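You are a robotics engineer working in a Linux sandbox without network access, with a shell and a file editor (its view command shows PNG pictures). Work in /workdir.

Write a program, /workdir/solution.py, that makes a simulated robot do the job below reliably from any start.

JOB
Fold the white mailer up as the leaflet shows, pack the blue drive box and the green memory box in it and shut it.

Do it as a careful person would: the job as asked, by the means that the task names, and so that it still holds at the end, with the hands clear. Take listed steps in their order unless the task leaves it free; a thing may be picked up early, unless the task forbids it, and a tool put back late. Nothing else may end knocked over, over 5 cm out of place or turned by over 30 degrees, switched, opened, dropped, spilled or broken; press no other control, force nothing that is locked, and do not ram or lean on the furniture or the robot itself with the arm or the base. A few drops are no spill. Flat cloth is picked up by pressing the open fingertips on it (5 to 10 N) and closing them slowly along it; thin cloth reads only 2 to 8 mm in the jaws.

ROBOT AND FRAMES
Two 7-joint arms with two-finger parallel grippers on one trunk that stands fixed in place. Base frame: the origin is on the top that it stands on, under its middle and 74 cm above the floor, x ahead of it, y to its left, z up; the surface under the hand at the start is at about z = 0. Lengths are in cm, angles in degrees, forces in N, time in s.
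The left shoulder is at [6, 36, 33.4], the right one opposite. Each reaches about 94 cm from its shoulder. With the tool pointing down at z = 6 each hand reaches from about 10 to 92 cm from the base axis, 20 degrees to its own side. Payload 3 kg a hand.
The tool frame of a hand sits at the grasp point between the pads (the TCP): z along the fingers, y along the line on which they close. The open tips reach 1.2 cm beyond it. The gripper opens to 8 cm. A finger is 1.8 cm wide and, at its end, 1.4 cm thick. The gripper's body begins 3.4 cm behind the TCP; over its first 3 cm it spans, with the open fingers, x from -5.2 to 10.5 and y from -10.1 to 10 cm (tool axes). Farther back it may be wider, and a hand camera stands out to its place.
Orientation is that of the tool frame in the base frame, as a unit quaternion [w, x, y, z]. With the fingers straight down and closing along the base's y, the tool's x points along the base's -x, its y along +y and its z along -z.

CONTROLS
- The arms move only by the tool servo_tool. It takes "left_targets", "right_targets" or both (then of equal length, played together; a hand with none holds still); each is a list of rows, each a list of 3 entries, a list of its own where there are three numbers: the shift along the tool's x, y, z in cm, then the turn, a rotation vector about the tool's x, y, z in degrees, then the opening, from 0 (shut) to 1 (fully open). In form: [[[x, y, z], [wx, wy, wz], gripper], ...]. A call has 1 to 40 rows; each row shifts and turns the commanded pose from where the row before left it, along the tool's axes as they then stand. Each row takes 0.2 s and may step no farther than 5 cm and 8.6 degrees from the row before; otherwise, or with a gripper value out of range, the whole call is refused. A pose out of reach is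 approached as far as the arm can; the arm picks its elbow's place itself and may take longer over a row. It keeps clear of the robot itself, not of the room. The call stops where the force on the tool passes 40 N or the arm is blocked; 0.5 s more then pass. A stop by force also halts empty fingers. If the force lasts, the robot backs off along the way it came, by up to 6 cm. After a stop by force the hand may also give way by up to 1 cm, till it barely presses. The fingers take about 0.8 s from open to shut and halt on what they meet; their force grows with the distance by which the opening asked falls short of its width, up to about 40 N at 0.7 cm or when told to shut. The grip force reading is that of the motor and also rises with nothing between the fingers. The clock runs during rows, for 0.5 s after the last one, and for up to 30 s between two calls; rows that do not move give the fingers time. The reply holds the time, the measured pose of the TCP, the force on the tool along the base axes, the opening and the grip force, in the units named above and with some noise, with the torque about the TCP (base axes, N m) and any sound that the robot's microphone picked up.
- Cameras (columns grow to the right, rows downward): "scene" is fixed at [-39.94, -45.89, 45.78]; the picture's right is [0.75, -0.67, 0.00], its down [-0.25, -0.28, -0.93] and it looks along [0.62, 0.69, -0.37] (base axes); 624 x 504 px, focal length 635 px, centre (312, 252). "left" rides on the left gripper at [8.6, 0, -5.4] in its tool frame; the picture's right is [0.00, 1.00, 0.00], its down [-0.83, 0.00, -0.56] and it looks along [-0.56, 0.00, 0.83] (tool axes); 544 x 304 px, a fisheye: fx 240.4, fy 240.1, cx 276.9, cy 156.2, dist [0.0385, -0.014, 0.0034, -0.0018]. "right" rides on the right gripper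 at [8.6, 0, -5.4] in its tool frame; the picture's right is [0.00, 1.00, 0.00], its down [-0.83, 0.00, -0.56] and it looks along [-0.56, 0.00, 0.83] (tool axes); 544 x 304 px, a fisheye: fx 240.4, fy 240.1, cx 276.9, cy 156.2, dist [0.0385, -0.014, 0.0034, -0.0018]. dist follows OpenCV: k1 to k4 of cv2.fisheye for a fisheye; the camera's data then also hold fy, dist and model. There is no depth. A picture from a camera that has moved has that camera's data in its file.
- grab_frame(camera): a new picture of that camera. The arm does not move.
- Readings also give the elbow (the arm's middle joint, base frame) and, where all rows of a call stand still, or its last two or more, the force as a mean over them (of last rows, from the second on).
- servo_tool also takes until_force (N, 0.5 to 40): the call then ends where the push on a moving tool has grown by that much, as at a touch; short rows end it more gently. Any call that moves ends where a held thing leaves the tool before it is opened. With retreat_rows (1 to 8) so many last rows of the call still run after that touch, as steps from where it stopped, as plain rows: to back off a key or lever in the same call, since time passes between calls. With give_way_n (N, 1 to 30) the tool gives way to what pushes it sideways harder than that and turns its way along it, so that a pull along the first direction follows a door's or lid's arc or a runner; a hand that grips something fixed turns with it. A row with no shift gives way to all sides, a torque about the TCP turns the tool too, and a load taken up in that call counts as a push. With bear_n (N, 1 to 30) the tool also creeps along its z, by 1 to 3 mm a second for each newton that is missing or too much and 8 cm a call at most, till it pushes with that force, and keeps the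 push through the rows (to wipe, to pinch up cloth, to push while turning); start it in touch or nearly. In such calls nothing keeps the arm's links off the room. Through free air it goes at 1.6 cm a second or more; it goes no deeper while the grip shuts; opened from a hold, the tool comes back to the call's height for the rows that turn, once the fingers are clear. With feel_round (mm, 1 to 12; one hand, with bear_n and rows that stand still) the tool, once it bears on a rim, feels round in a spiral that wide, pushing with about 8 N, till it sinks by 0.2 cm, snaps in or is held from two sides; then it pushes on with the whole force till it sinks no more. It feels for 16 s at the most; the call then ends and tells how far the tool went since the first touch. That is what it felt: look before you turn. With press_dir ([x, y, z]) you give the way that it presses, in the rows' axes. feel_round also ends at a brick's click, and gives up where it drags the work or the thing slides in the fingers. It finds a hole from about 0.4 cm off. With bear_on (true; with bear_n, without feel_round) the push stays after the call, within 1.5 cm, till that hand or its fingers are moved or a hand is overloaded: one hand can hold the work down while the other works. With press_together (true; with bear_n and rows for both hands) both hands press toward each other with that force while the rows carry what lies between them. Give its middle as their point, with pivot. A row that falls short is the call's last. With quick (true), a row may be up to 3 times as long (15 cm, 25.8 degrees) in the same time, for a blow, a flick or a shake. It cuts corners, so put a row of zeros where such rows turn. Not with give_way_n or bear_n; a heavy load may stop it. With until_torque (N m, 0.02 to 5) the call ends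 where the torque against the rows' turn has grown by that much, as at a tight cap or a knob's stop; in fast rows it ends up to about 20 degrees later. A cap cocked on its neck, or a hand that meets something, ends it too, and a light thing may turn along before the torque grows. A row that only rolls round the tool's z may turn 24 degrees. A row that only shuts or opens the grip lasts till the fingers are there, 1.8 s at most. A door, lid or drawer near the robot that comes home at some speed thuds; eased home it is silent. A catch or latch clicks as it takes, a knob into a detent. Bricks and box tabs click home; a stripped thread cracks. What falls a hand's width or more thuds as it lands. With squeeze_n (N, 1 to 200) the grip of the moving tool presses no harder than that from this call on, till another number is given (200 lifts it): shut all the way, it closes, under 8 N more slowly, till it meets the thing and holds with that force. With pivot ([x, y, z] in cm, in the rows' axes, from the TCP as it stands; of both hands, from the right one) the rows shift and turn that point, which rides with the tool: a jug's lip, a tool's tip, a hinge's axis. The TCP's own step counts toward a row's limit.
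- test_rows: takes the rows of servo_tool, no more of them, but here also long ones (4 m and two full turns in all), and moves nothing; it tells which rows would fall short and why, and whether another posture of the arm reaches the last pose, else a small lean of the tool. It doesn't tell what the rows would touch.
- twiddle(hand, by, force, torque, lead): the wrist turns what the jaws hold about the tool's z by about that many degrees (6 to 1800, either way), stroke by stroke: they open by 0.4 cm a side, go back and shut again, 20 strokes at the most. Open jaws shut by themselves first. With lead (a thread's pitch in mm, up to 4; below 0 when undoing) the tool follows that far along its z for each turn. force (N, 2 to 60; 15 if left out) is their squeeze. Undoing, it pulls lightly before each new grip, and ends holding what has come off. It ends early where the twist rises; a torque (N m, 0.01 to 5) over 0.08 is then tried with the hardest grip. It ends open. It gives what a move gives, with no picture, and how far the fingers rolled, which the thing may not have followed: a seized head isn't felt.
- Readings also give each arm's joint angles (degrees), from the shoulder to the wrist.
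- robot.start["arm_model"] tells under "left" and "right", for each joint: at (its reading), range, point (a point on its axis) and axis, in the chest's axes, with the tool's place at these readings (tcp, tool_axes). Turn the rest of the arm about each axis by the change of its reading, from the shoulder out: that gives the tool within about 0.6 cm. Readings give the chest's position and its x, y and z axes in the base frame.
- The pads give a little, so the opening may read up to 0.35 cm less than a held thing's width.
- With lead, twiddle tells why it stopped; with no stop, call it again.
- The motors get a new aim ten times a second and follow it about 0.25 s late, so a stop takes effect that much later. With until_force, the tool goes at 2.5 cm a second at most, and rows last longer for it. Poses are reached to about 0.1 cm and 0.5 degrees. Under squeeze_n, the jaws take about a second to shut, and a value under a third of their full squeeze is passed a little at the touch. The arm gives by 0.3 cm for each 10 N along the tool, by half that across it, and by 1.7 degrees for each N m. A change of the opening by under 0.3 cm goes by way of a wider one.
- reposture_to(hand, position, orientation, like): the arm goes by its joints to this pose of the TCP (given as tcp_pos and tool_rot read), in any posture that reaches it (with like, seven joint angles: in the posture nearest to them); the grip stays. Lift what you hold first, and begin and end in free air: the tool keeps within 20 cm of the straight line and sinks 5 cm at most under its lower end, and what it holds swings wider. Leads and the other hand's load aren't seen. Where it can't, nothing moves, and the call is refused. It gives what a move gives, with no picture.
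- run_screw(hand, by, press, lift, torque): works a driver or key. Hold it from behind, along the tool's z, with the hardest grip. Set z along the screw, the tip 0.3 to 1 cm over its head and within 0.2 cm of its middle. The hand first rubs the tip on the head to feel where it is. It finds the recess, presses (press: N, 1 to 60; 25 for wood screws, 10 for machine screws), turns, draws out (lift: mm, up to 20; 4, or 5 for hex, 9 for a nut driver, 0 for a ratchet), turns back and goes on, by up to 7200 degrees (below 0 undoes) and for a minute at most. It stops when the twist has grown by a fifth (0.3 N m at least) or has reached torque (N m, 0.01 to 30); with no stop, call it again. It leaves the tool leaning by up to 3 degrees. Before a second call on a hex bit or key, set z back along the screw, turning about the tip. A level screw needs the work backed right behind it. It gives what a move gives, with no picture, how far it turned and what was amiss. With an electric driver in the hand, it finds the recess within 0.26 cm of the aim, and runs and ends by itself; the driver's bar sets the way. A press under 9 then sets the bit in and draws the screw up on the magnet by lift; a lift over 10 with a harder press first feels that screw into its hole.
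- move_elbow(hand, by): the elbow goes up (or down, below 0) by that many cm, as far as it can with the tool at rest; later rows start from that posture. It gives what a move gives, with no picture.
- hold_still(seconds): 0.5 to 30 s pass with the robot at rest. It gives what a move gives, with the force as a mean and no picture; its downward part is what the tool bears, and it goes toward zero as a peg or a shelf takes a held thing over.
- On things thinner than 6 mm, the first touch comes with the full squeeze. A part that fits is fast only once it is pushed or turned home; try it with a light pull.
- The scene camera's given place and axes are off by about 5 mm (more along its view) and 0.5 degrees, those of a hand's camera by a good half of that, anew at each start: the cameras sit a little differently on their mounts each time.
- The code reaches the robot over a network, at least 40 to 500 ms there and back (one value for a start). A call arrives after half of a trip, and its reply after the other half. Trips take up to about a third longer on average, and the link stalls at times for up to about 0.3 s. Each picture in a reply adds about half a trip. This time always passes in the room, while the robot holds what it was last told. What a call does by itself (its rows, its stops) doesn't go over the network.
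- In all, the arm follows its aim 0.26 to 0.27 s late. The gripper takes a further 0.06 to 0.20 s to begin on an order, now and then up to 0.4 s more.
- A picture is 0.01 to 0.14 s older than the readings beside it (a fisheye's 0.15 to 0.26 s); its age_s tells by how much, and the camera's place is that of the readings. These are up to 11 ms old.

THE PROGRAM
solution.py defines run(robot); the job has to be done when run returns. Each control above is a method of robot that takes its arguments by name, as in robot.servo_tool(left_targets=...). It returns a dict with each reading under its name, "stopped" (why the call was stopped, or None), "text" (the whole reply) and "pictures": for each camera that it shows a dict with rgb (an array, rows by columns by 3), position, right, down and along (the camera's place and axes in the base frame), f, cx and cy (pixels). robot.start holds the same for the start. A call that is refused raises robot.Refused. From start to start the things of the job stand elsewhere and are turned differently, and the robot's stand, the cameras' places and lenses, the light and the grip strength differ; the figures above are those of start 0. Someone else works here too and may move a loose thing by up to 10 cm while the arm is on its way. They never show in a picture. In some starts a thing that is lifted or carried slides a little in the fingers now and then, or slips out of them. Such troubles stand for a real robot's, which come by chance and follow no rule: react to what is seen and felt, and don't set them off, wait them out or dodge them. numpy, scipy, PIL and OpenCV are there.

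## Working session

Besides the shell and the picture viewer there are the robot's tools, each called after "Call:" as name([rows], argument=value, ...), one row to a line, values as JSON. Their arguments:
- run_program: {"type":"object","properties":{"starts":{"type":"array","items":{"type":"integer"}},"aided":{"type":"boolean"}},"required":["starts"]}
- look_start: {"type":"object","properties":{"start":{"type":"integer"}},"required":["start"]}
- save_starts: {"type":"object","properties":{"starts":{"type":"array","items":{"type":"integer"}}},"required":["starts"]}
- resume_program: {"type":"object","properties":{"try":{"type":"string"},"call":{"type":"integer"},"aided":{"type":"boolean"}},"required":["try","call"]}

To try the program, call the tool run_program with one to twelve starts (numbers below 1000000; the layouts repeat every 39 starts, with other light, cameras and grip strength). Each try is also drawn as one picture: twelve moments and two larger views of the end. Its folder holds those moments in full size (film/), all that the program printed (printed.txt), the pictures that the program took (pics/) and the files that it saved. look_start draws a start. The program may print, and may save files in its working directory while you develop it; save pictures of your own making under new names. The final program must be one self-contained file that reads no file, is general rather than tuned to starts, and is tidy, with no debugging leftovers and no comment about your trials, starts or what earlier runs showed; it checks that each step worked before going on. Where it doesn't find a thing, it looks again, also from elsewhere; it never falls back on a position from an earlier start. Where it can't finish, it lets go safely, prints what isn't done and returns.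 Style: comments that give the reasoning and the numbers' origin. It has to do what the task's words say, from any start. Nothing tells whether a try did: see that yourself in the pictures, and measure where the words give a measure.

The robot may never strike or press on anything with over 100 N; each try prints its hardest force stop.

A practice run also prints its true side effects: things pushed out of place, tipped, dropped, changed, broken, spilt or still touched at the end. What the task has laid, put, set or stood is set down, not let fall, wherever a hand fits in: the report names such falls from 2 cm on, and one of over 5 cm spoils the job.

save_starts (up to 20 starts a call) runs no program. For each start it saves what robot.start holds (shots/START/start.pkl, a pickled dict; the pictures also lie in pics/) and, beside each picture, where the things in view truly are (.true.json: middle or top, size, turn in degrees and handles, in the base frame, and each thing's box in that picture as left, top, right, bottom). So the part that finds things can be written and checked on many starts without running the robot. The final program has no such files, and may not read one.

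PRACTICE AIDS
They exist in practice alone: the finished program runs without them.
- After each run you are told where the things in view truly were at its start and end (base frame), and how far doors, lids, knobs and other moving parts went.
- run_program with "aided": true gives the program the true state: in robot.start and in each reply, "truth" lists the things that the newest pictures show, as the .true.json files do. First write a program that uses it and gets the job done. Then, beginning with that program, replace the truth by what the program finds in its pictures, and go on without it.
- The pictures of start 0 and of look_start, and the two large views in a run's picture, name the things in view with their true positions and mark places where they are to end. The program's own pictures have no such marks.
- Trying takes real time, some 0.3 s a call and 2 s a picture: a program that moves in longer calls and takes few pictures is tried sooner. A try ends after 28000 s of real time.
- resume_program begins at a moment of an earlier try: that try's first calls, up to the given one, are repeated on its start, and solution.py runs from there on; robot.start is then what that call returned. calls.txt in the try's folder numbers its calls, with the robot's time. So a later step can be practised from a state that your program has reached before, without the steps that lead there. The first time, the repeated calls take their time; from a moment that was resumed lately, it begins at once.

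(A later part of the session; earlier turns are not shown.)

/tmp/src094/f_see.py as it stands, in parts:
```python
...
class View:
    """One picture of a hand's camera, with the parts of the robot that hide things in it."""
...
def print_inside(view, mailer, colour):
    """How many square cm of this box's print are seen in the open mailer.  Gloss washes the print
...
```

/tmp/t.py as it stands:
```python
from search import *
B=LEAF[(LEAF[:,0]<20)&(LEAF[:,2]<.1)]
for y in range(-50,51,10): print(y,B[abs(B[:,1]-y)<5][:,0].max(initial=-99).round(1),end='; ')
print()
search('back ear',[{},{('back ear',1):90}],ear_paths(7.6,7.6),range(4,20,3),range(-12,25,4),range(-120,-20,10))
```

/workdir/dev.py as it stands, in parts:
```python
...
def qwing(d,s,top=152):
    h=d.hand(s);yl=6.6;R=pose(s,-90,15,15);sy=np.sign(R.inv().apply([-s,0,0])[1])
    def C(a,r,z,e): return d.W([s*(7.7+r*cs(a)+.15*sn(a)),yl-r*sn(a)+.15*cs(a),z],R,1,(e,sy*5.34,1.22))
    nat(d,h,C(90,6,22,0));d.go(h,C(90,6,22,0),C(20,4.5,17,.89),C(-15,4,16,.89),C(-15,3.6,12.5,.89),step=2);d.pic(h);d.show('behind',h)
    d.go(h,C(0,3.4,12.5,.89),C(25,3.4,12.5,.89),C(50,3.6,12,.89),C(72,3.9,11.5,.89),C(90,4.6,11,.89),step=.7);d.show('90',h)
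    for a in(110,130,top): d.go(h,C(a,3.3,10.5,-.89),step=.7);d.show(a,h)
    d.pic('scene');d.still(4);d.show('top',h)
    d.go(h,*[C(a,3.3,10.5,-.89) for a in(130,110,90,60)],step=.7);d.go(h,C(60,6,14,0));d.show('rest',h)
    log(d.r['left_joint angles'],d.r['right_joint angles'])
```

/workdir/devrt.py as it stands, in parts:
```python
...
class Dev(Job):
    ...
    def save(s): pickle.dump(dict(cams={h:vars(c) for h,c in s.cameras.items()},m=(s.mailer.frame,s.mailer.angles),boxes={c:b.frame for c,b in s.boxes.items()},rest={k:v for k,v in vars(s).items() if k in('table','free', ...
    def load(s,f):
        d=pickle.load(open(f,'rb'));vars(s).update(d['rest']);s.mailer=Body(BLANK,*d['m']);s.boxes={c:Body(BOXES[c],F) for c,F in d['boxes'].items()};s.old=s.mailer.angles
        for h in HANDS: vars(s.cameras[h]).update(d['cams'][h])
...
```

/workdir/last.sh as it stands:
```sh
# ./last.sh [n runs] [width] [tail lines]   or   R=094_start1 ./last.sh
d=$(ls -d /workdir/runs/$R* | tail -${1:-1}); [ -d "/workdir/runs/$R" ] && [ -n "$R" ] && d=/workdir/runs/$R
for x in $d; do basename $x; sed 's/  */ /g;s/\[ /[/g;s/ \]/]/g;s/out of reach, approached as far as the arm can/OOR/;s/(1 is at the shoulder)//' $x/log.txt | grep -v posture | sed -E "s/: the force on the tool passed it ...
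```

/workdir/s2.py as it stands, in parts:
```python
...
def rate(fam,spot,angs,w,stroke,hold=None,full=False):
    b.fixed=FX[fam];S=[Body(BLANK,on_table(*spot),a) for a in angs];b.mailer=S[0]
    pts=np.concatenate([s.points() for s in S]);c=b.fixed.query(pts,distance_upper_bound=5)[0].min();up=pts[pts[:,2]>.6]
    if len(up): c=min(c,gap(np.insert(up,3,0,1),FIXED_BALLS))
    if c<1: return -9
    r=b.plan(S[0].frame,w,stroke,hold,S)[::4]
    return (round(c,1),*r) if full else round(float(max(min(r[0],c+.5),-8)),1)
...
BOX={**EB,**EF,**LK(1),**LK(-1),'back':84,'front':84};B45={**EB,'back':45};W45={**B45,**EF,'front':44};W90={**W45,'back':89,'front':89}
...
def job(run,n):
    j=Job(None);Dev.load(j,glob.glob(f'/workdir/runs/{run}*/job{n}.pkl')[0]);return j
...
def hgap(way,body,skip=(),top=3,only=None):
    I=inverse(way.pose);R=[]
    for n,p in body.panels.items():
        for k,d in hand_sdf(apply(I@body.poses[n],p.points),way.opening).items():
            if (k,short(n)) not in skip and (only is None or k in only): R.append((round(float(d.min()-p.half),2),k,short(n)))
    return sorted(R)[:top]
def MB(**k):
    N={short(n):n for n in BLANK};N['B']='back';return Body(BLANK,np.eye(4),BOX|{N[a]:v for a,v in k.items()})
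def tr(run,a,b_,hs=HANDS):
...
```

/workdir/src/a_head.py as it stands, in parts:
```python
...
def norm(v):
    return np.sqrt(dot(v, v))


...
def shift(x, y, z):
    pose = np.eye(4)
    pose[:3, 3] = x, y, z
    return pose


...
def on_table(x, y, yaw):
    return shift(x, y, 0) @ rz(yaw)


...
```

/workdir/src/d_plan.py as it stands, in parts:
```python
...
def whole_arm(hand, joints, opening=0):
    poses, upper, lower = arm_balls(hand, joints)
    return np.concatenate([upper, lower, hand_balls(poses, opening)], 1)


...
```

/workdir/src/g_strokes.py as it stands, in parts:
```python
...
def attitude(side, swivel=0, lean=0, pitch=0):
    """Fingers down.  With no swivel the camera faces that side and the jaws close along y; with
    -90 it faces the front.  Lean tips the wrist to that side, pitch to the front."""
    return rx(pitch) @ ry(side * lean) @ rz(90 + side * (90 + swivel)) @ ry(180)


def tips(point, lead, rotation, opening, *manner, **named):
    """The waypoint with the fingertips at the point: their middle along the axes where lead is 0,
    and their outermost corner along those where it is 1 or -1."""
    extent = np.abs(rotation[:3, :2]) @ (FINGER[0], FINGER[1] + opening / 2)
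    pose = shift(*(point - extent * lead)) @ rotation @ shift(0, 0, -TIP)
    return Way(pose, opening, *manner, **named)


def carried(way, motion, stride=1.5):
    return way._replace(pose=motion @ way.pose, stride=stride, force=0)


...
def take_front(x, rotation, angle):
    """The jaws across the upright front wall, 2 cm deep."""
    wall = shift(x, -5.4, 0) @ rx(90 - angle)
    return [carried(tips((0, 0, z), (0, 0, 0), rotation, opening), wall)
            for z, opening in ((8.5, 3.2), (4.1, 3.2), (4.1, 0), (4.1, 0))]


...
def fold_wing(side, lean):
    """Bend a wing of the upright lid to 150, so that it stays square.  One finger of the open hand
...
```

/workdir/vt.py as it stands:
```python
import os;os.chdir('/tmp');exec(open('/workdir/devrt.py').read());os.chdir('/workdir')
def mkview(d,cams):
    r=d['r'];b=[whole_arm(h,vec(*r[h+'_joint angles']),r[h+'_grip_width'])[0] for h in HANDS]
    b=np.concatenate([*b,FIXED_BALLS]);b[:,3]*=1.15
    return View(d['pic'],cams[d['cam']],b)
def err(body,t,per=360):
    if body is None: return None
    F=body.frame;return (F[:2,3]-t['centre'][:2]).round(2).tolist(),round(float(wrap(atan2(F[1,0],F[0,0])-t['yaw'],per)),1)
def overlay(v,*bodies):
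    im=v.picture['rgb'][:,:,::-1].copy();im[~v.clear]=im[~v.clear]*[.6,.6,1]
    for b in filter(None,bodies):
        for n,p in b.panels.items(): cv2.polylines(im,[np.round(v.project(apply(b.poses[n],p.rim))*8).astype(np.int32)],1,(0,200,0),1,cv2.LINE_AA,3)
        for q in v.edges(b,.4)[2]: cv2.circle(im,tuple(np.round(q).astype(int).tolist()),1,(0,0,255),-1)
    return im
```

```bash
cd /workdir && cat s2.py ed.py | cut -c1-260; ls runs/095_start1 | head -30 | tr '\n' ' '; R=095_start1 ./last.sh 1 170 42; R=095_start6 ./last.sh 1 400 3
```

```text
from vt import *
from plan import things
FA=(0,2,3,4,5,8,18,19,20,22,23,26,27,29,35,38)
def leafpts(s):
    t=things(s).get('mailer leaflet')
    if not t: return np.zeros((0,3))
    g=np.array([(x,-9.65+z*.51,z) for x in np.linspace(-21,21,22) for z in np.linspace(0,26.5,15)])
    return apply(on_table(*t['centre'][:2],t['yaw']),g)
LEAF=np.concatenate([leafpts(s) for s in FA]);BACK=np.array([(-5-z*.51,y,z) for y in range(-38,39,2) for z in range(0,27,2)])
FX=dict(A=cKDTree(LEAF),B=cKDTree(BACK),AB=cKDTree(np.r_[LEAF,BACK]))
b=Bench(None)
def rate(fam,spot,angs,w,stroke,hold=None,full=False):
    b.fixed=FX[fam];S=[Body(BLANK,on_table(*spot),a) for a in angs];b.mailer=S[0]
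    pts=np.concatenate([s.points() for s in S]);c=b.fixed.query(pts,distance_upper_bound=5)[0].min();up=pts[pts[:,2]>.6]
    if len(up): c=min(c,gap(np.insert(up,3,0,1),FIXED_BALLS))
    if c<1: return -9
    r=b.plan(S[0].frame,w,stroke,hold,S)[::4]
    return (round(c,1),*r) if full else round(float(max(min(r[0],c+.5),-8)),1)
def search(name,f,*ranges,top=6):
    t=time.time();R=sorted([(f(*p),*p) for p in product(*ranges)],key=lambda r:-r[0]);print(name,f'{time.time()-t:.0f}s',*[str(r).replace(' ','') for r in R[:top]]);return R
EB={('back ear',1):82,('back ear',-1):82};EF={('front ear',1):82,('front ear',-1):82}
def LK(s): return {('outer',s):90,('top',s):90,('inner',s):90}
BOX={**EB,**EF,**LK(1),**LK(-1),'back':84,'front':84};B45={**EB,'back':45};W45={**B45,**EF,'front':44};W90={**W45,'back':89,'front':89}
def ear(fam,spot,s,end,p,hp,hl,hx,st,hy=7.7):
    w='left' if s*sin(spot[2])>0 else 'right'
    return rate(fam,spot,st,w,fold_ear(s,end,0,p),bear_down(vec(-hx*s,hy*end,.3),attitude(-s,0,hl,hp)))
def wall(fam,spot,w,s,end,p0,p1,st): return rate(fam,spot,[{**st,('back' if end>0 else 'front'):a} for a in(10,45,93)],w,fold_wall(s,end,0,p0,p1))
def parts(h,q,o):
    p,u,l=arm_balls(h,vec(*q));hb=hand_balls(p,8);O=whole_arm(OTHER[h],vec(*o),8)[0];f=lambda a,b:round(float(gap(a,b)[0]),1)
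    print(p[0,:3,3],'post u/l/h',f(u,POST_BALLS),f(l,POST_BALLS),f(hb,POST_BALLS),'ped',f(l,FIXED_BALLS[-14:]),f(hb,FIXED_BALLS[-14:]),'self',f(l,u[:,:4]),f(hb,u[:,:4]),'other',f(u,O),f(l,O),f(hb,O),'hand-fore',f(hb[:,:16],l[:,:4]))
def states(run):
    f=open(glob.glob(f'runs/{run}*/states.pkl')[0],'rb');o=[]
    try:
        while 1: o.append(pickle.load(f))
    except EOFError: return o
def job(run,n):
    j=Job(None);Dev.load(j,glob.glob(f'/workdir/runs/{run}*/job{n}.pkl')[0]);return j
def why(j,h,q,bodies=None):
    p,u,l=arm_balls(h,q);R=j.room(whole_arm(OTHER[h],j.rest[OTHER[h]],8),bodies);W=np.concatenate([u,l,hand_balls(p)],1);f=lambda a:round(float(np.min(a)),1)
    return dict(joint=f(joint_room(q)),self=f(gap(W[:,11:],u[:,:4])),fix=f(gap(W[:,11:],FIXED_BALLS)),other=f(gap(W,R.other_arm)),leaf=f(R.distance(R.fixed,W)),work=f(R.distance(R.work,W[:,:19])))
def sdbox(p,c,h):
    q=np.abs(p-c)-h;return norm(np.maximum(q,0))+np.minimum(q.max(-1),0)
def hand_sdf(p,w):
    "p in tool frame -> dict part: distances"
    x,y,z=p.T;ay=np.abs(y)-w/2
    o=np.interp(-z,[.5,1,1.5,2.3,3.5],[1.34,1.63,2.03,2.4,2.42]);i=np.interp(-z,[.6,.61,2.1],[0,.4,1.1]);hx=np.interp(-z,[.5,3],[.89,1.07])
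    Z=0*z;S=lambda *a:np.stack([Z+v for v in a],1)
    return dict(fin=sdbox(S(x,ay,z),S(0,(o+i)/2,-1.14),S(hx,(o-i)/2,2.36)),
      body=sdbox(p,vec(0,0,-7.2),S(np.interp(-z,[3.4,4.8,10],[1.7,1.95,2.8]),np.interp(-z,[3.4,4.8,10],[9.3,10.1,10.3]),3.75)),
      black=sdbox(p,vec(-3.6,0,-6),vec(1.6,1.6,1.6)),cam=norm(p-(9.1,0,-6.4))-2,wrist=np.maximum(np.hypot(x,y)-4.6,z+10))
def hgap(way,body,skip=(),top=3,only=None):
    I=inverse(way.pose);R=[]
    for n,p in body.panels.items():
        for k,d in hand_sdf(apply(I@body.poses[n],p.points),way.opening).items():
            if (k,short(n)) not in skip and (only is None or k in only): R.append((round(float(d.min()-p.half),2),k,short(n)))
    return sorted(R)[:top]
def MB(**k):
    N={short(n):n for n in BLANK};N['B']='back';return Body(BLANK,np.eye(4),BOX|{N[a]:v for a,v in k.items()})
def tr(run,a,b_,hs=HANDS):
    "hands in the mailer frame (of the last look) for calls a..b"
    d=glob.glob(f'runs/{run}')[0];jn=max(n for n in (int(os.path.basename(f)[3:-4]) for f in glob.glob(d+'/job*.pkl')) if n<=a)
    j=Job(None);Dev.load(j,f'{d}/job{jn}.pkl');I=inverse(j.mailer.frame);f=open(d+'/states.pkl','rb');R=Rig.__new__(Rig)
    try:
      while 1:
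        R.reading=r=pickle.load(f)
        if a<=r['n']<=b_: print(re.sub(r' +',' ',' '.join([str(r['n'])]+[f"{h[0]}{(I@R.pose(h)@shift(0,0,TIP))[:3,3]} F{(R.force(h)@I[:3,:3].T).round().astype(int)} w{R.width(h):.1f}/{r[h+'_grip_force']:.0f}" for h in hs if R.pose(h)[2,3]<28])),(r['stopped'] o
    except EOFError: pass
def mapim(j,extra=()):
    im=np.full(GRID.shape,40,np.uint8);im[j.table]=(60,60,160);im[j.free]=(200,200,200);im[j.zone]=im[j.zone]*(1,.8,.6)
    for c,b_ in j.boxes.items(): im[footprint(b_.points(),0)]=(255,0,0) if c=='blue' else (0,160,0)
    im[footprint(j.mailer.points(),0)]=255;im=cv2.resize(im,None,fx=4,fy=4,interpolation=0);P=lambda x,y:(int((y+75.5)*4),int((x+30.5)*4))
    for y in(36,-36):
        for r in(10,24,30): cv2.circle(im,P(6,y),r*4,(0,0,0))
    cv2.circle(im,P(0,0),20,(0,0,0))
    for x,y,c in extra: cv2.circle(im,P(x,y),2,c,-1)
    return im[::-1,::-1]
def sub(p,*pairs):
    p='/workdir/src/'+p+'.py' if '/' not in p else p;s=open(p).read()
    for a,b in zip(pairs[::2],pairs[1::2]):
        if isinstance(a,tuple):
            i=s.index(a[0]);k=s.index(a[1],i) if a[1] else len(s);s=s[:i]+b+s[k:]
        else:
            assert s.count(a)==1,(s.count(a),a);s=s.replace(a,b)
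    open(p,'w').write(s)
calls.txt film film.png job100.pkl job104.pkl job122.pkl job130.pkl job134.pkl job148.pkl job152.pkl job174.pkl job179.pkl job195.pkl job214.pkl job226.pkl job240.pkl job246.pkl job263.pkl job278.pkl job284.pkl job297.pkl job310.pkl job321.pkl job334.pkl job340.pkl job352.pkl job364.pkl job52.pkl job68.pkl job75.pkl 095_start1
130 t335 L2.1 see [27.1 -2.8 110.6] F44 | F41
134 t349 L2.9 see [31.9 -2.8 99.8] | F41
148 t389 L1.9 see [32. -2.8 100.1] ro26 | F41 rt4
152 t402 L2.9 see [32. -9.7 99.8] | F40 rt4
 161>> heard: click, click
174 t458 L2.8 l22:0.47 see [31.1 -9.5 94.1] F85 B87 ro91 rt89 ri90 | lbe79
179 t471 L2.8 see [26.8 4.6 95.1] B84 L4 | L-0 lbe79
195 t513 R2.6 see [26.7 4.8 94.9] lo29 | lt4 lo23
 202>> heard: click, click
214 t562 R2.1 r22:0.49 see [26.6 4.7 94.8] lo91 lt89 li90 |
214 <transfer green R1.1 tilt0 [34. -51. -91.] [27. 5. 95.]
226 t596 R2.7 see [26.6 4.7 94.8] |
226 <transfer blue L2.1 tilt0 [33. 27. 135.] [27. 5. 95.]
 234>> stopped in row 6 (left hand): the held thing left the tool; the commanded pose is now the measured one
! 236 packing the blue box: the box is not in the jaws
240 t625 L2.0 see [26.5 4.8 94.6] |
246 t638 L2.8 see [27.6 9.4 117.9] |
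 251>> stopped in row 3 (left hand) at 40 N
 253>> stopped in row 2 (left hand) at 40 N
 255>> stopped in row 2 (left hand) at 44 N
! 255 folding a wing: stopped in row 2 (left hand) at 44 N
263 t666 R1.6 see [27.5 9.5 118.1] lw3 | true [-0.1 -0.3 -0.1]
! again 263 folding a wing
278 t702 R1.6 see [27.3 10.1 118.] L4 lw87 |
284 t720 L2.6 see [27.9 -9.8 60.6] |
 289>> stopped in row 20 (left hand) at 42 N
! 289 folding a wing: stopped in row 20 (left hand) at 42 N
297 t750 L2.2 see [27.4 -10.2 61.8] L8 rw23 | true [0.1 -0.3 0.2] L4
! again 297 folding a wing
 302>> stopped in row 22 (left hand) at 44 N
! 302 folding a wing: stopped in row 22 (left hand) at 44 N
310 t779 L1.8 see [26.9 -10.6 63.2] rw31 | rw24 L4
! again 310 folding a wing
 314>> stopped in row 22 (left hand) at 43 N
! 314 folding a wing: stopped in row 22 (left hand) at 43 N
321 t808 L1.5 see [26.5 -10.9 64.5] | rw25 L4
! again 321 folding a wing
334 t845 L1.6 see [26. -11.1 68.] L7 rw89 | L3
340 t864 R2.5 see [23.8 -10.1 103.4] | L3
352 t895 L2.4 see [23.8 -10. 103.6] T25 |
364 t946 L2.5 see [24.6 -9.8 103.4] L94 T84 | true [-0. 0.7 0.6] B91 L88 T91
END li90 lt89 lo90 F84 rt89 ro90 ri90 rw89 B91 L88 T91 lw89
095_start6
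110 t297 L2.1 see [22.1 -8. 119.9] rfe82 | 
114 t312 L2.8 see [19.4 -5.8 129.8] | 
CRASH TypeError("unsupported operand type(s) for +: 'NoneType' and 'list'") [('attempt', 47), ('st', 69), ('step', 113), ('make_fold', 105), ('carry_out_clear', 63)]
```

```bash
cd /workdir && cat vt.py | cut -c1-300; cat dry.sh; cat > t2.py <<'E'
from s2 import *
from PIL import Image
d=pickle.load(open('runs/095_start1/pic240.pkl','rb'));j=job('095_start1/',240) if 0 else None
j=Job(None);Dev.load(j,'runs/095_start1/job240.pkl')
v=View(d['pic'],j.cameras[d['cam']],[])
print(print_inside(v,j.mailer,'blue'),print_inside(v,j.mailer,'green'))
Image.fromarray(d['pic']['rgb']).resize((1088,608)).save('/tmp/a.png')
E
python3 t2.py
```

```text
import os;os.chdir('/tmp');exec(open('/workdir/devrt.py').read());os.chdir('/workdir')
def mkview(d,cams):
    r=d['r'];b=[whole_arm(h,vec(*r[h+'_joint angles']),r[h+'_grip_width'])[0] for h in HANDS]
    b=np.concatenate([*b,FIXED_BALLS]);b[:,3]*=1.15
    return View(d['pic'],cams[d['cam']],b)
def err(body,t,per=360):
    if body is None: return None
    F=body.frame;return (F[:2,3]-t['centre'][:2]).round(2).tolist(),round(float(wrap(atan2(F[1,0],F[0,0])-t['yaw'],per)),1)
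def overlay(v,*bodies):
    im=v.picture['rgb'][:,:,::-1].copy();im[~v.clear]=im[~v.clear]*[.6,.6,1]
    for b in filter(None,bodies):
        for n,p in b.panels.items(): cv2.polylines(im,[np.round(v.project(apply(b.poses[n],p.rim))*8).astype(np.int32)],1,(0,200,0),1,cv2.LINE_AA,3)
        for q in v.edges(b,.4)[2]: cv2.circle(im,tuple(np.round(q).astype(int).tolist()),1,(0,0,255),-1)
    return im
export OMP_NUM_THREADS=1 OPENBLAS_NUM_THREADS=1; (timeout ${3:-560} python t.py "$1" > /tmp/o1 2>&1 & timeout ${3:-560} python t.py "$2" > /tmp/o2 2>&1; wait); cat /tmp/o1 /tmp/o2 | uniq | cut -c1-250
7.5 25.5
```

View /tmp/a.png

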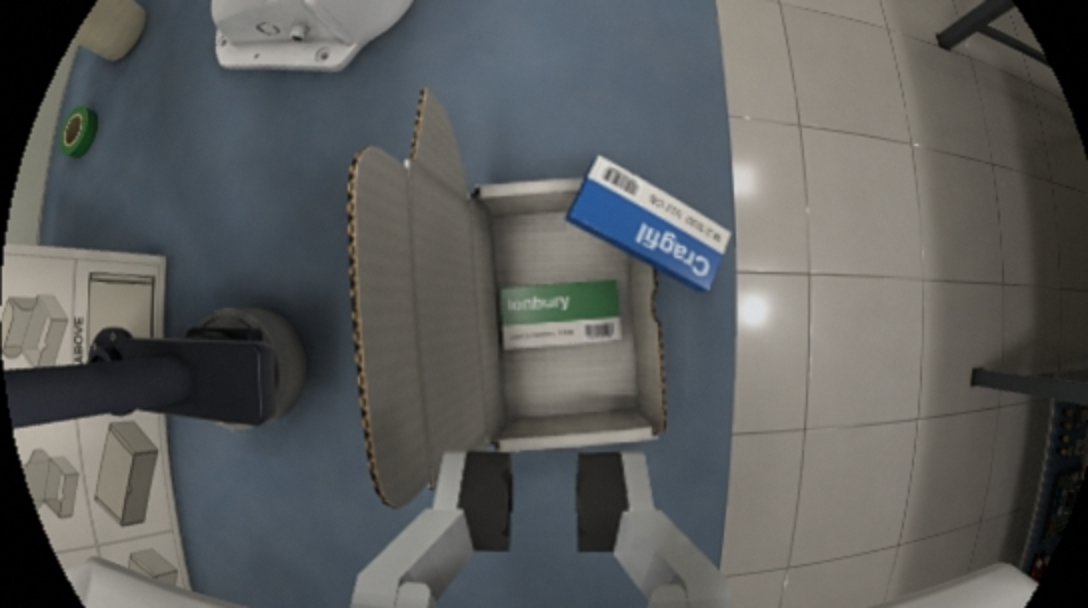

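```bash
cd /workdir && grep -l "not in the jaws" runs/*/log.txt; grep -h "left the tool" runs/09*/log.txt | cut -c1-80; R=095_start2 ./last.sh 1 150 32; cat > t2.py <<'E'
from s2 import *
tr('095_start1',249,255);tr('095_start1',287,289);tr('095_start1',301,302);tr('095_start1',313,314);tr('095_start1',326,329)
print();tr('095_start2',348,350);tr('095_start2',363,364);tr('095_start2',385,386);tr('095_start2',400,401);tr('095_start2',422,423)
print();tr('095_start26',284,285)
E
python3 t2.py
```

```text
runs/089_start8/log.txt
runs/095_start1/log.txt
  152>> stopped in row 18 (left hand): the held thing left the tool; the command
  36>> stopped (left hand): the held thing left the tool; the commanded pose is 
! setting the blue box aside: stopped (left hand): the held thing left the tool;
  234>> stopped in row 6 (left hand): the held thing left the tool; the commande
095_start2
277 <transfer green R2.0 tilt0 [46. -21. -85.] [27. 5. 107.]
! 282 packing the green box: the box has been moved
286 t827 R3.0 see [26.6 4.6 107.2] lt90 | true [-0.1 -0.3 -0.2] lt86
288 <transfer green R1.6 tilt0 [48. -19. 1.] [27. 5. 107.]
301 t863 R3.0 see [26.6 4.5 107.2] | true [-0. -0.3 -0.2] lt86
301 <transfer blue L1.3 tilt0 [28. 63. -67.] [27. 5. 107.]
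312 t898 L2.9 see [26.6 4.4 107.6] | true [0.1 -0.3 0.4] lt86
319 t919 R2.2 see [21. 14.6 119.3] | lt86
334 t969 R2.0 see [21. 14.6 119.3] L5 lw91 | L-0 B88 lt86
343 t997 L2.6 see [27.7 -9.5 60.3] | L-1 B88 lt86
 350>> stopped in row 20 (left hand) at 45 N
! 350 folding a wing: stopped in row 20 (left hand) at 45 N
359 t1038 L2.0 see [27.3 -9.7 61.4] L8 rw23 | L2 B88 lt86
! again 359 folding a wing
 364>> stopped in row 20 (left hand) at 42 N
! 364 folding a wing: stopped in row 20 (left hand) at 42 N
373 t1075 L1.5 see [26.9 -10. 62.5] rw27 | rw22 L2 B88 lt86
! again 373 folding a wing
379 t1093 R2.7 see [27.6 -10. 60.4] | rw22 L2 B88 lt86
 386>> stopped in row 20 (left hand) at 42 N
! 386 folding a wing: stopped in row 20 (left hand) at 42 N
395 t1136 L2.1 see [27.3 -10.1 61.5] | true [0. -0.3 0.5] rw24 L2 B88 lt86
! again 395 folding a wing
 401>> stopped in row 21 (left hand) at 46 N
! 401 folding a wing: stopped in row 21 (left hand) at 46 N
410 t1174 L1.8 see [26.8 -10.4 63.] | rw25 L2 B88 lt86
! again 410 folding a wing
416 t1192 R2.7 see [27.4 -10.1 60.7] | rw25 L2 B88 lt86
 423>> stopped in row 20 (right hand) at 42 N
! 423 folding a wing: stopped in row 20 (right hand) at 42 N
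431 t1232 L1.9 see [27. -10.2 62.] rw34 | true [0.1 -0.3 0.] rw25 L2 B88 lt86
CRASH Unfinished('folding a wing') [('close_up', 243), ('wing', 211), ('fold', 116), ('attempt', 70), ('attempt', 51)]
249 l[ 3.4 -6.3 8.5] F[0 0 0] w3.2/0 r[-28. 7. 7.1] F[-1 0 0] w5.2/0 
250 l[ 3.4 -6.3 8.5] F[0 0 0] w3.2/0 r[-19.7 8.7 10.8] F[-1 0 1] w5.2/0 
251 l[ 3.2 -6.2 7.7] F[ 1 -1 1] w3.2/0 r[-19.8 8.7 10.8] F[ 0 -1 -1] w5.2/0 stopped in row 3 (
252 l[ 3.2 -6.2 7.7] F[ 0 -1 1] w3.2/0 r[-19.7 8.7 10.8] F[1 0 0] w5.2/0 
253 l[ 3.2 -6.2 7.7] F[1 0 2] w3.2/0 r[-19.8 8.7 10.8] F[0 0 0] w5.2/0 stopped in row 2 (
254 l[ 3.2 -6.2 7.7] F[ 1 -1 2] w3.2/0 r[-19.7 8.7 10.8] F[0 0 0] w5.2/0 
255 l[ 3.2 -6.3 7.7] F[0 0 0] w3.2/0 r[-19.7 8.7 10.8] F[0 0 0] w5.2/0 stopped in row 2 (
287 l[19.8 8.7 10.9] F[1 0 0] w3.2/0 r[-3.4 -6.3 8.4] F[ 0 -1 0] w8.0/0 
288 l[19.8 8.7 10.9] F[0 0 0] w3.2/0 r[-3.4 -5.8 4.2] F[ 0 -1 1] w0.3/26 
289 l[14.4 3.8 9.6] F[2 2 1] w8.0/0 r[-3.9 -6. 4.3] F[-2 -2 1] w0.3/26 stopped in row 20 
301 l[19.8 8.7 10.8] F[0 0 0] w8.0/0 r[-3.4 -5.8 4. ] F[1 0 1] w0.3/26 
302 l[14. 3.8 9.8] F[2 0 1] w8.0/0 r[-3.9 -6. 4.1] F[-2 0 -2] w0.3/26 stopped in row 22 
313 l[19.8 8.7 10.8] F[ 0 1 -1] w8.0/0 r[-3.4 -5.8 4.2] F[-1 0 0] w0.3/26 
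314 l[14.2 3.8 9.9] F[0 2 1] w8.0/0 r[-3.8 -6. 4.2] F[-2 -1 0] w0.3/26 stopped in row 22 
326 l[9.6 4. 9.5] F[ 2 -2 1] w7.9/0 r[-3.4 -5.8 4.1] F[-2 -1 0] w0.2/25 
327 l[16.8 0.9 12.8] F[ 0 -1 0] w8.0/0 r[-3.4 -5.9 4.1] F[0 0 0] w0.2/26 
328 l[16.7 0.9 12.8] F[-1 0 -1] w8.0/0 r[-3.4 -5.9 4.1] F[-1 0 0] w3.2/0 
329 l[16.7 0.9 12.8] F[-1 2 -1] w8.0/0 r[-3.4 -5.9 4.9] F[ 1 -1 0] w3.2/0 

348 l[19.8 8.7 10.8] F[0 0 1] w3.2/0 r[-3.4 -6.3 8.5] F[0 0 0] w8.0/0 
349 l[19.8 8.7 10.8] F[0 1 0] w3.2/0 r[-3.4 -5.8 4.1] F[0 1 0] w0.3/42 
350 l[14.6 3.9 9.7] F[2 1 1] w8.0/0 r[-3.8 -6. 4.2] F[-1 -1 1] w0.3/43 stopped in row 20 
363 l[19.8 8.7 10.8] F[1 0 0] w8.0/0 r[-3.4 -5.9 4. ] F[ 0 0 -1] w0.2/43 
364 l[14.6 4. 9.7] F[1 1 1] w8.0/0 r[-3.8 -6. 4.2] F[ 0 -1 0] w0.2/43 stopped in row 20 
385 l[19.8 8.7 10.8] F[0 1 0] w8.0/0 r[-3.5 -5.9 4. ] F[0 1 1] w0.3/43 
386 l[14.7 3.9 9.6] F[3 1 1] w8.0/0 r[-3.8 -6.1 4.2] F[-1 -1 2] w0.3/43 stopped in row 20 
400 l[19.8 8.7 10.9] F[0 0 1] w8.0/0 r[-3.3 -5.8 4.1] F[0 1 1] w0.3/43 
401 l[14.4 3.9 9.6] F[1 2 0] w8.0/0 r[-3.7 -6. 4.2] F[-2 0 1] w0.3/42 stopped in row 21 
422 l[19.8 8.7 10.8] F[0 1 0] w8.0/0 r[-3.4 -5.8 4.1] F[ 1 -1 1] w0.3/43 
423 l[14.7 3.9 9.6] F[2 1 1] w8.0/0 r[-3.8 -6. 4.2] F[-2 -1 2] w0.3/43 stopped in row 20 

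284 l[ 3.4 -5.8 4. ] F[ 0 0 -1] w0.3/31 r[-19.8 8.7 10.8] F[-1 1 0] w3.4/0 
285 l[ 3.9 -6.1 4.4] F[-1 -2 8] w0.3/31 r[-14. 3.7 10. ] F[-2 0 1] w8.0/0 stopped in row 22 
```

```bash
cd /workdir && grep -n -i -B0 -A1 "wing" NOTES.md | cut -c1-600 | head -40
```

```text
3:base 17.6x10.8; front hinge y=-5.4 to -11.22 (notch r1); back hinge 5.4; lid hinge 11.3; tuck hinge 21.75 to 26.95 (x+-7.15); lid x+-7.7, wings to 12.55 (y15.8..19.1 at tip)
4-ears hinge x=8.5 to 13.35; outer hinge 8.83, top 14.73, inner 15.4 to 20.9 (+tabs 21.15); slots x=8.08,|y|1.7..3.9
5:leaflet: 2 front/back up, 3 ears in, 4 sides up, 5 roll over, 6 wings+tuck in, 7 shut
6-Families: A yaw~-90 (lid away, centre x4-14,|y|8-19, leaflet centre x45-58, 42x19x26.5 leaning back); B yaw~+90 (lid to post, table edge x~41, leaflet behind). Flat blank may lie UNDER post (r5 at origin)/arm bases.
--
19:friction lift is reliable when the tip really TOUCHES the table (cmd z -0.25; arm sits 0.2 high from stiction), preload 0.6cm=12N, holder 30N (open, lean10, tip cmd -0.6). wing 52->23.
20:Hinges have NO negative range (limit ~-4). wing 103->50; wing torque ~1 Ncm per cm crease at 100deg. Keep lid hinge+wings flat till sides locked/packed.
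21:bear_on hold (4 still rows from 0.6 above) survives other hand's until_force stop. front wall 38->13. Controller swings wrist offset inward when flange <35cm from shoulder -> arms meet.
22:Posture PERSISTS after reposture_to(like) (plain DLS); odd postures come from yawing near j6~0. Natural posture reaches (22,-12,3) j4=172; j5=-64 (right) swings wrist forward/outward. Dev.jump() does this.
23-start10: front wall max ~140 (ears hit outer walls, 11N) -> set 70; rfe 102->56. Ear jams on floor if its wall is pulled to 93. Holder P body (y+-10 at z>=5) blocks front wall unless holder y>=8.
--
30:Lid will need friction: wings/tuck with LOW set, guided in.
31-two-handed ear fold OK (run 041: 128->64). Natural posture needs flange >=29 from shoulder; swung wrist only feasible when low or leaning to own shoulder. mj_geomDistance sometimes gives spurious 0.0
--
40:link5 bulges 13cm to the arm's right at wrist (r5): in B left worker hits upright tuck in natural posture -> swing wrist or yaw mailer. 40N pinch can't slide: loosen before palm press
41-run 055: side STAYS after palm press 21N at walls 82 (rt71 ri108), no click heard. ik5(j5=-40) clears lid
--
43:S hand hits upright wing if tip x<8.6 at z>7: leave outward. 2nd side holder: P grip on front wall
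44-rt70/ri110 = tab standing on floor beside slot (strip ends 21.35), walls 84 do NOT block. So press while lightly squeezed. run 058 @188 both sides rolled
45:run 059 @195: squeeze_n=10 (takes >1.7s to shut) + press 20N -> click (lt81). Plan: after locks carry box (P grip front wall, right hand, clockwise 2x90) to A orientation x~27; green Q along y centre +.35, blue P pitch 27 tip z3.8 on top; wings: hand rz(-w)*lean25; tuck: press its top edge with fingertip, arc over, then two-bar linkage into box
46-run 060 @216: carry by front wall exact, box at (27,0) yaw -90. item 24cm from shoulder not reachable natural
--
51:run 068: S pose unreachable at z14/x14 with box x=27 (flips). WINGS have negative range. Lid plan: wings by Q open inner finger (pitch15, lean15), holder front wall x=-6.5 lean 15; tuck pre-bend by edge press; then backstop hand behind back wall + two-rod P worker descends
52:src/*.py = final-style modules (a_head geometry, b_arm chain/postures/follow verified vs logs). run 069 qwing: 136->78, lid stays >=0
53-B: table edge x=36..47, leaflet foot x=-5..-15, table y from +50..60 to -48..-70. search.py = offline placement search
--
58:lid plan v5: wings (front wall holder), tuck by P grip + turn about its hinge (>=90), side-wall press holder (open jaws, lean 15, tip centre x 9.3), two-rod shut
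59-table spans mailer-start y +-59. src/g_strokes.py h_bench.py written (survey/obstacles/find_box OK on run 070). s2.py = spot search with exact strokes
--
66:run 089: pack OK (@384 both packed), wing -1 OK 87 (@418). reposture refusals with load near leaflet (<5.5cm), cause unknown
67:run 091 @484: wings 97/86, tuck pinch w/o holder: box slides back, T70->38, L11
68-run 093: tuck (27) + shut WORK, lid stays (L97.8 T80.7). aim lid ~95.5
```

```bash
cd /workdir && ls runs/095_start2/film runs/095_start2/pics | head -30 | tr '\n' ' '; grep -n "35[0-2]" runs/095_start2/calls.txt | head -8 | cut -c1-300; cat > t2.py <<'E'
from s2 import *
for run,ns in(('095_start2/',(350,364,423)),('095_start1/',(289,314,326)),('095_start26/',(285,))):
  f=open('runs/'+run+'states.pkl','rb')
  try:
    while 1:
      r=pickle.load(f)
      if r['n'] in ns:
        B=[whole_arm(h,vec(*r[h+'_joint angles']),r[h+'_grip_width'])[0] for h in HANDS]
        D=norm(B[0][:,None,:3]-B[1][:,:3])-B[0][:,3:]-B[1][:,3];k=np.unravel_index(D.argmin(),D.shape)
        print(run,r['n'],D.min().round(1),k,r['left_joint angles'],r['right_joint angles']);print('   ',r['text'][:330].replace('\n','|') if r['n']==350 else '')
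  except EOFError: pass
E
python3 t2.py
```

```text
runs/095_start2/film: 00_0s.png 01_51s.png 02_99s.png 03_144s.png 04_207s.png 05_292s.png 06_406s.png 07_572s.png 08_790s.png 09_928s.png 10_1087s.png 11_1233s.png  runs/095_start2/pics: 000_left.json 000_left.png 000_right.json 000_right.png 000_scene.json 000_scene.png 007_left.json 007_left.png 010_left.json 010_left.png 013_left.json 013_left.png 016_right.json 016_right.png 018_right.json 117:117 350.5 s reposture_to
350:350 1019.0 s servo_tool
351:351 1020.3 s servo_tool
352:352 1022.7 s servo_tool
095_start2/ 350 9.2 (np.int64(31), np.int64(32)) [-39.6, 33.0, 74.9, 150.2, -24.3, 34.2, -154.0] [-29.7, 16.3, 51.2, 166.8, -34.5, 5.7, -6.6]
    time: 1019.0|left_tcp_pos: [31.93, 5.36, 10.81]|left_tool_rot: [0.12, 0.946, -0.267, -0.139]|left_contact_force: [0.5, 1.9, 0.8]|left_wrist_torque: [-0.11, 0.07, -0.05]|left_grip_width: 7.98|left_grip_force: 0.0|left_joint angles: [-39.6, 33.0, 74.9, 150.2, -24.3, 34.2, -154.0]|left_elbow: [25.71, 42.04, 58.56]|right_tcp_pos: [3
095_start2/ 364 9.1 (np.int64(31), np.int64(32)) [-40.6, 35.3, 75.8, 150.6, -28.8, 34.6, -148.8] [-30.4, 16.3, 51.5, 167.0, -35.2, 6.0, -7.1]
    
095_start2/ 423 9.2 (np.int64(31), np.int64(32)) [-37.8, 31.5, 74.4, 150.2, -22.1, 33.3, -153.5] [-31.5, 16.0, 52.2, 167.4, -34.6, 6.0, -7.3]
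    
095_start1/ 289 8.9 (np.int64(31), np.int64(32)) [-37.7, 33.2, 73.9, 149.1, -23.7, 34.7, -153.5] [-31.5, 16.3, 52.0, 166.5, -36.7, 6.7, -5.9]
    
095_start1/ 314 8.8 (np.int64(31), np.int64(32)) [46.6, 5.6, 1.6, 149.5, 35.6, 36.8, -190.3] [-30.6, 14.8, 51.7, 168.5, -31.7, 4.8, -12.6]
    
095_start1/ 326 2.8 (np.int64(31), np.int64(32)) [49.5, 8.3, 6.2, 146.5, 30.3, 35.5, -174.5] [-24.5, 13.4, 47.7, 167.9, -34.2, 6.0, -8.3]
    
095_start26/ 285 8.6 (np.int64(20), np.int64(19)) [43.4, 15.2, -30.4, 161.8, -117.5, -17.3, 69.5] [51.0, 6.6, 7.3, 148.4, 37.7, 34.5, -185.0]
    
```

```bash
cd /workdir && cat > t2.py <<'E'
from s2 import *
def fw(side, lean, S):
    def at(angle, radius, z=10.7, stride=0.6):
        lid = np.interp(angle, (90, 150), (6.3, 7))  # it gives way backward
        place = on_table(side * (7.7 + radius * cos(angle)), lid - radius * sin(angle), side*np.interp(angle,(15,50,72,110),(0,S,S,0)))
        rotation = attitude(side, -90, lean, np.interp(angle, (20, 75), (-4, 15)))
        return carried(tips(vec(0,0,z), (-side, -1 if angle < 95 else 1, 1), rotation, 8),place, stride)
    stroke = [at(-12, 7, 12), at(-20, 4.6, 10.7, 1)]
    stroke += [at(*where) for where in (
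        (0, 4.4), (25, 4.15), (40,4),(50, 3.9),(60,3.85), (72, 3.8), (90, 3.9), (110, 2.6), (130, 3.3), (152, 3.8))]
    return stroke + [at(130, 3.6), at(100, 3.5), at(72, 5.5), at(60, 7.5, 14, 2)]
for lean,S in((12,0),(17,0),(12,15),(12,25),(12,35),(17,25)):
    o=[]
    for w in fw(1,lean,S)[3:12]:
        o.append(next((L for L in range(-6,40,1) if min(g for g,k,n in hgap(w,MB(B=88,L=L),top=99,only=('body','black')) if n in 'TL')<0),40))
    print(lean,S,o)
for fam in 'AB':
  for lean,S in((12,0),(17,0),(12,25),(17,25)):
    for side in(1,-1):
      print(fam,lean,S,side,[rate(fam,sp,[BOX],'left' if side>0 else 'right',fw(side,lean,S),take_front(-3.4*side,attitude(-side,0,3),84)) for sp in FOR_WING[side]])
E
python3 t2.py
```

```text
12 0 [40, -1, 2, 6, 10, 12, 14, 13, 9]
17 0 [40, 40, 4, 7, 10, 12, 15, 14, 10]
12 15 [40, 1, 5, 8, 12, 12, 14, 13, 9]
12 25 [40, 2, 7, 10, 13, 12, 14, 13, 9]
12 35 [40, 4, 9, 11, 13, 12, 14, 13, 9]
17 25 [40, 4, 7, 10, 13, 12, 15, 14, 10]
A 12 0 1 [2.1, 1.5, 1.5, 1.0, -1.5]
A 12 0 -1 [2.1, 1.5, -9, 1.0, -9]
A 17 0 1 [1.0, 1.0, 1.5, 0.9, -2.2]
A 17 0 -1 [1.0, 1.0, -9, 0.9, -9]
A 12 25 1 [2.1, 1.5, 1.5, 1.0, -0.8]
A 12 25 -1 [2.1, 1.5, -9, 1.0, -9]
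A 17 25 1 [1.0, 1.0, 1.5, 0.9, -1.5]
A 17 25 -1 [1.0, 1.0, -9, 0.9, -9]
B 12 0 1 [2.1, 1.5, 1.5, 1.0, 2.6]
B 12 0 -1 [2.1, 1.5, 1.5, 1.0, 2.6]
B 17 0 1 [1.0, 1.0, 1.5, 0.9, 2.4]
B 17 0 -1 [1.0, 1.0, 1.5, 0.9, 2.4]
B 12 25 1 [2.1, 1.5, 1.5, 1.0, 2.6]
B 12 25 -1 [2.1, 1.5, 1.5, 1.0, 2.6]
B 17 25 1 [1.0, 1.0, 1.5, 0.9, 2.4]
B 17 25 -1 [1.0, 1.0, 1.5, 0.9, 2.4]
```

```bash
cd /workdir && cat > t2.py <<'E'
from s2 import *
def fw(side, lean, S):
    def at(x, y, swivel=0, pitch=15, z=10.5, stride=0.6):
        pose = shift(side * x, y, z) @ attitude(side, swivel - 90, lean, pitch)
        return Way(pose @ shift(0, np.sign(side * pose[0, 1]) * (4 + FINGER[1] / 2), -TIP), 8, stride)
    stroke = [at(15.2,8.6,0,-4,11.8),at(12.7,8.7,0,-4,10.5,1),at(12.7,7.2,0,-4),at(12.3,5.3,S*.3,-2),at(11.7,4.1,S*.8,4),at(10.9,3.4,S,9),at(9.5,2.8,S),at(8.4,2.7,S*.7),at(7.4,2.8,S*.3),at(6.2,3.2),at(5,4.35)]
    return stroke + [at(6.1,3.1), at(7.8,2), at(10,2), at(12,.7,z=13.8,stride=2)]
for lean,S in((12,0),(12,30),(12,45),(12,60),(17,45)):
    o=[];g=[]
    for w in fw(1,lean,S)[3:11]:
        o.append(next((L for L in range(-6,40,1) if min(g for g,k,n in hgap(w,MB(B=88,L=L),top=99,only=('body','black')) if n in 'TL')<0),40))
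        g.append(min(min(g for g,k,n in hgap(w,MB(B=86,L=0,rw=a),top=99,only=('body','black')) if n=='rw') for a in range(0,160,15)))
    print(lean,S,o,g)
for fam in 'AB':
  for lean,S in((12,45),(17,45),(12,60)):
    for side in(1,-1):
      print(fam,lean,S,side,[rate(fam,sp,[BOX],'left' if side>0 else 'right',fw(side,lean,S),take_front(-3.4*side,attitude(-side,0,3),84)) for sp in FOR_WING[side]])
print([min(min(g for g,k,n in hgap(w,MB(B=86,L=0,rw=a),top=99,only=('body','black')) if n=='rw') for a in range(0,160,15)) for w in fold_wing(1,12)[2:10]])
E
python3 t2.py
```

```text
12 0 [40, 40, 8, 14, 14, 13, 12, 6] [0.68, 0.75, 0.9, 0.82, 0.62, 0.38, 0.03, -0.51]
12 30 [40, 14, 19, 22, 18, 15, 12, 6] [0.62, 0.89, 0.93, 0.82, 0.62, 0.38, 0.03, -0.51]
12 45 [40, 40, 26, 27, 20, 15, 12, 6] [0.65, 0.93, 0.93, 0.82, 0.62, 0.38, 0.03, -0.51]
12 60 [40, 40, 40, 33, 21, 16, 12, 6] [0.7, 0.97, 0.93, 0.82, 0.62, 0.38, 0.03, -0.51]
17 45 [40, 40, 40, 30, 22, 16, 12, 6] [1.09, 1.11, 1.02, 0.79, 0.5, 0.18, -0.27, -0.91]
A 12 45 1 [2.1, 1.5, 1.5, 1.0, -1.6]
A 12 45 -1 [2.1, 1.5, -9, 1.0, -9]
A 17 45 1 [1.2, 1.1, 1.5, 1.0, -2.6]
A 17 45 -1 [1.2, 1.1, -9, 1.0, -9]
A 12 60 1 [2.1, 1.5, 1.5, 1.0, -1.6]
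A 12 60 -1 [2.1, 1.5, -9, 1.0, -9]
B 12 45 1 [2.1, 1.5, 1.5, 1.0, 2.6]
B 12 45 -1 [2.1, 1.5, 1.5, 1.0, 2.6]
B 17 45 1 [1.2, 1.1, 1.5, 1.0, 2.6]
B 17 45 -1 [1.2, 1.1, 1.5, 1.0, 2.6]
B 12 60 1 [2.1, 1.5, 1.5, 1.0, 2.6]
B 12 60 -1 [2.1, 1.5, 1.5, 1.0, 2.6]
[0.9, 0.62, 0.61, 0.49, 0.3, 0.27, -0.03, -0.53]
```

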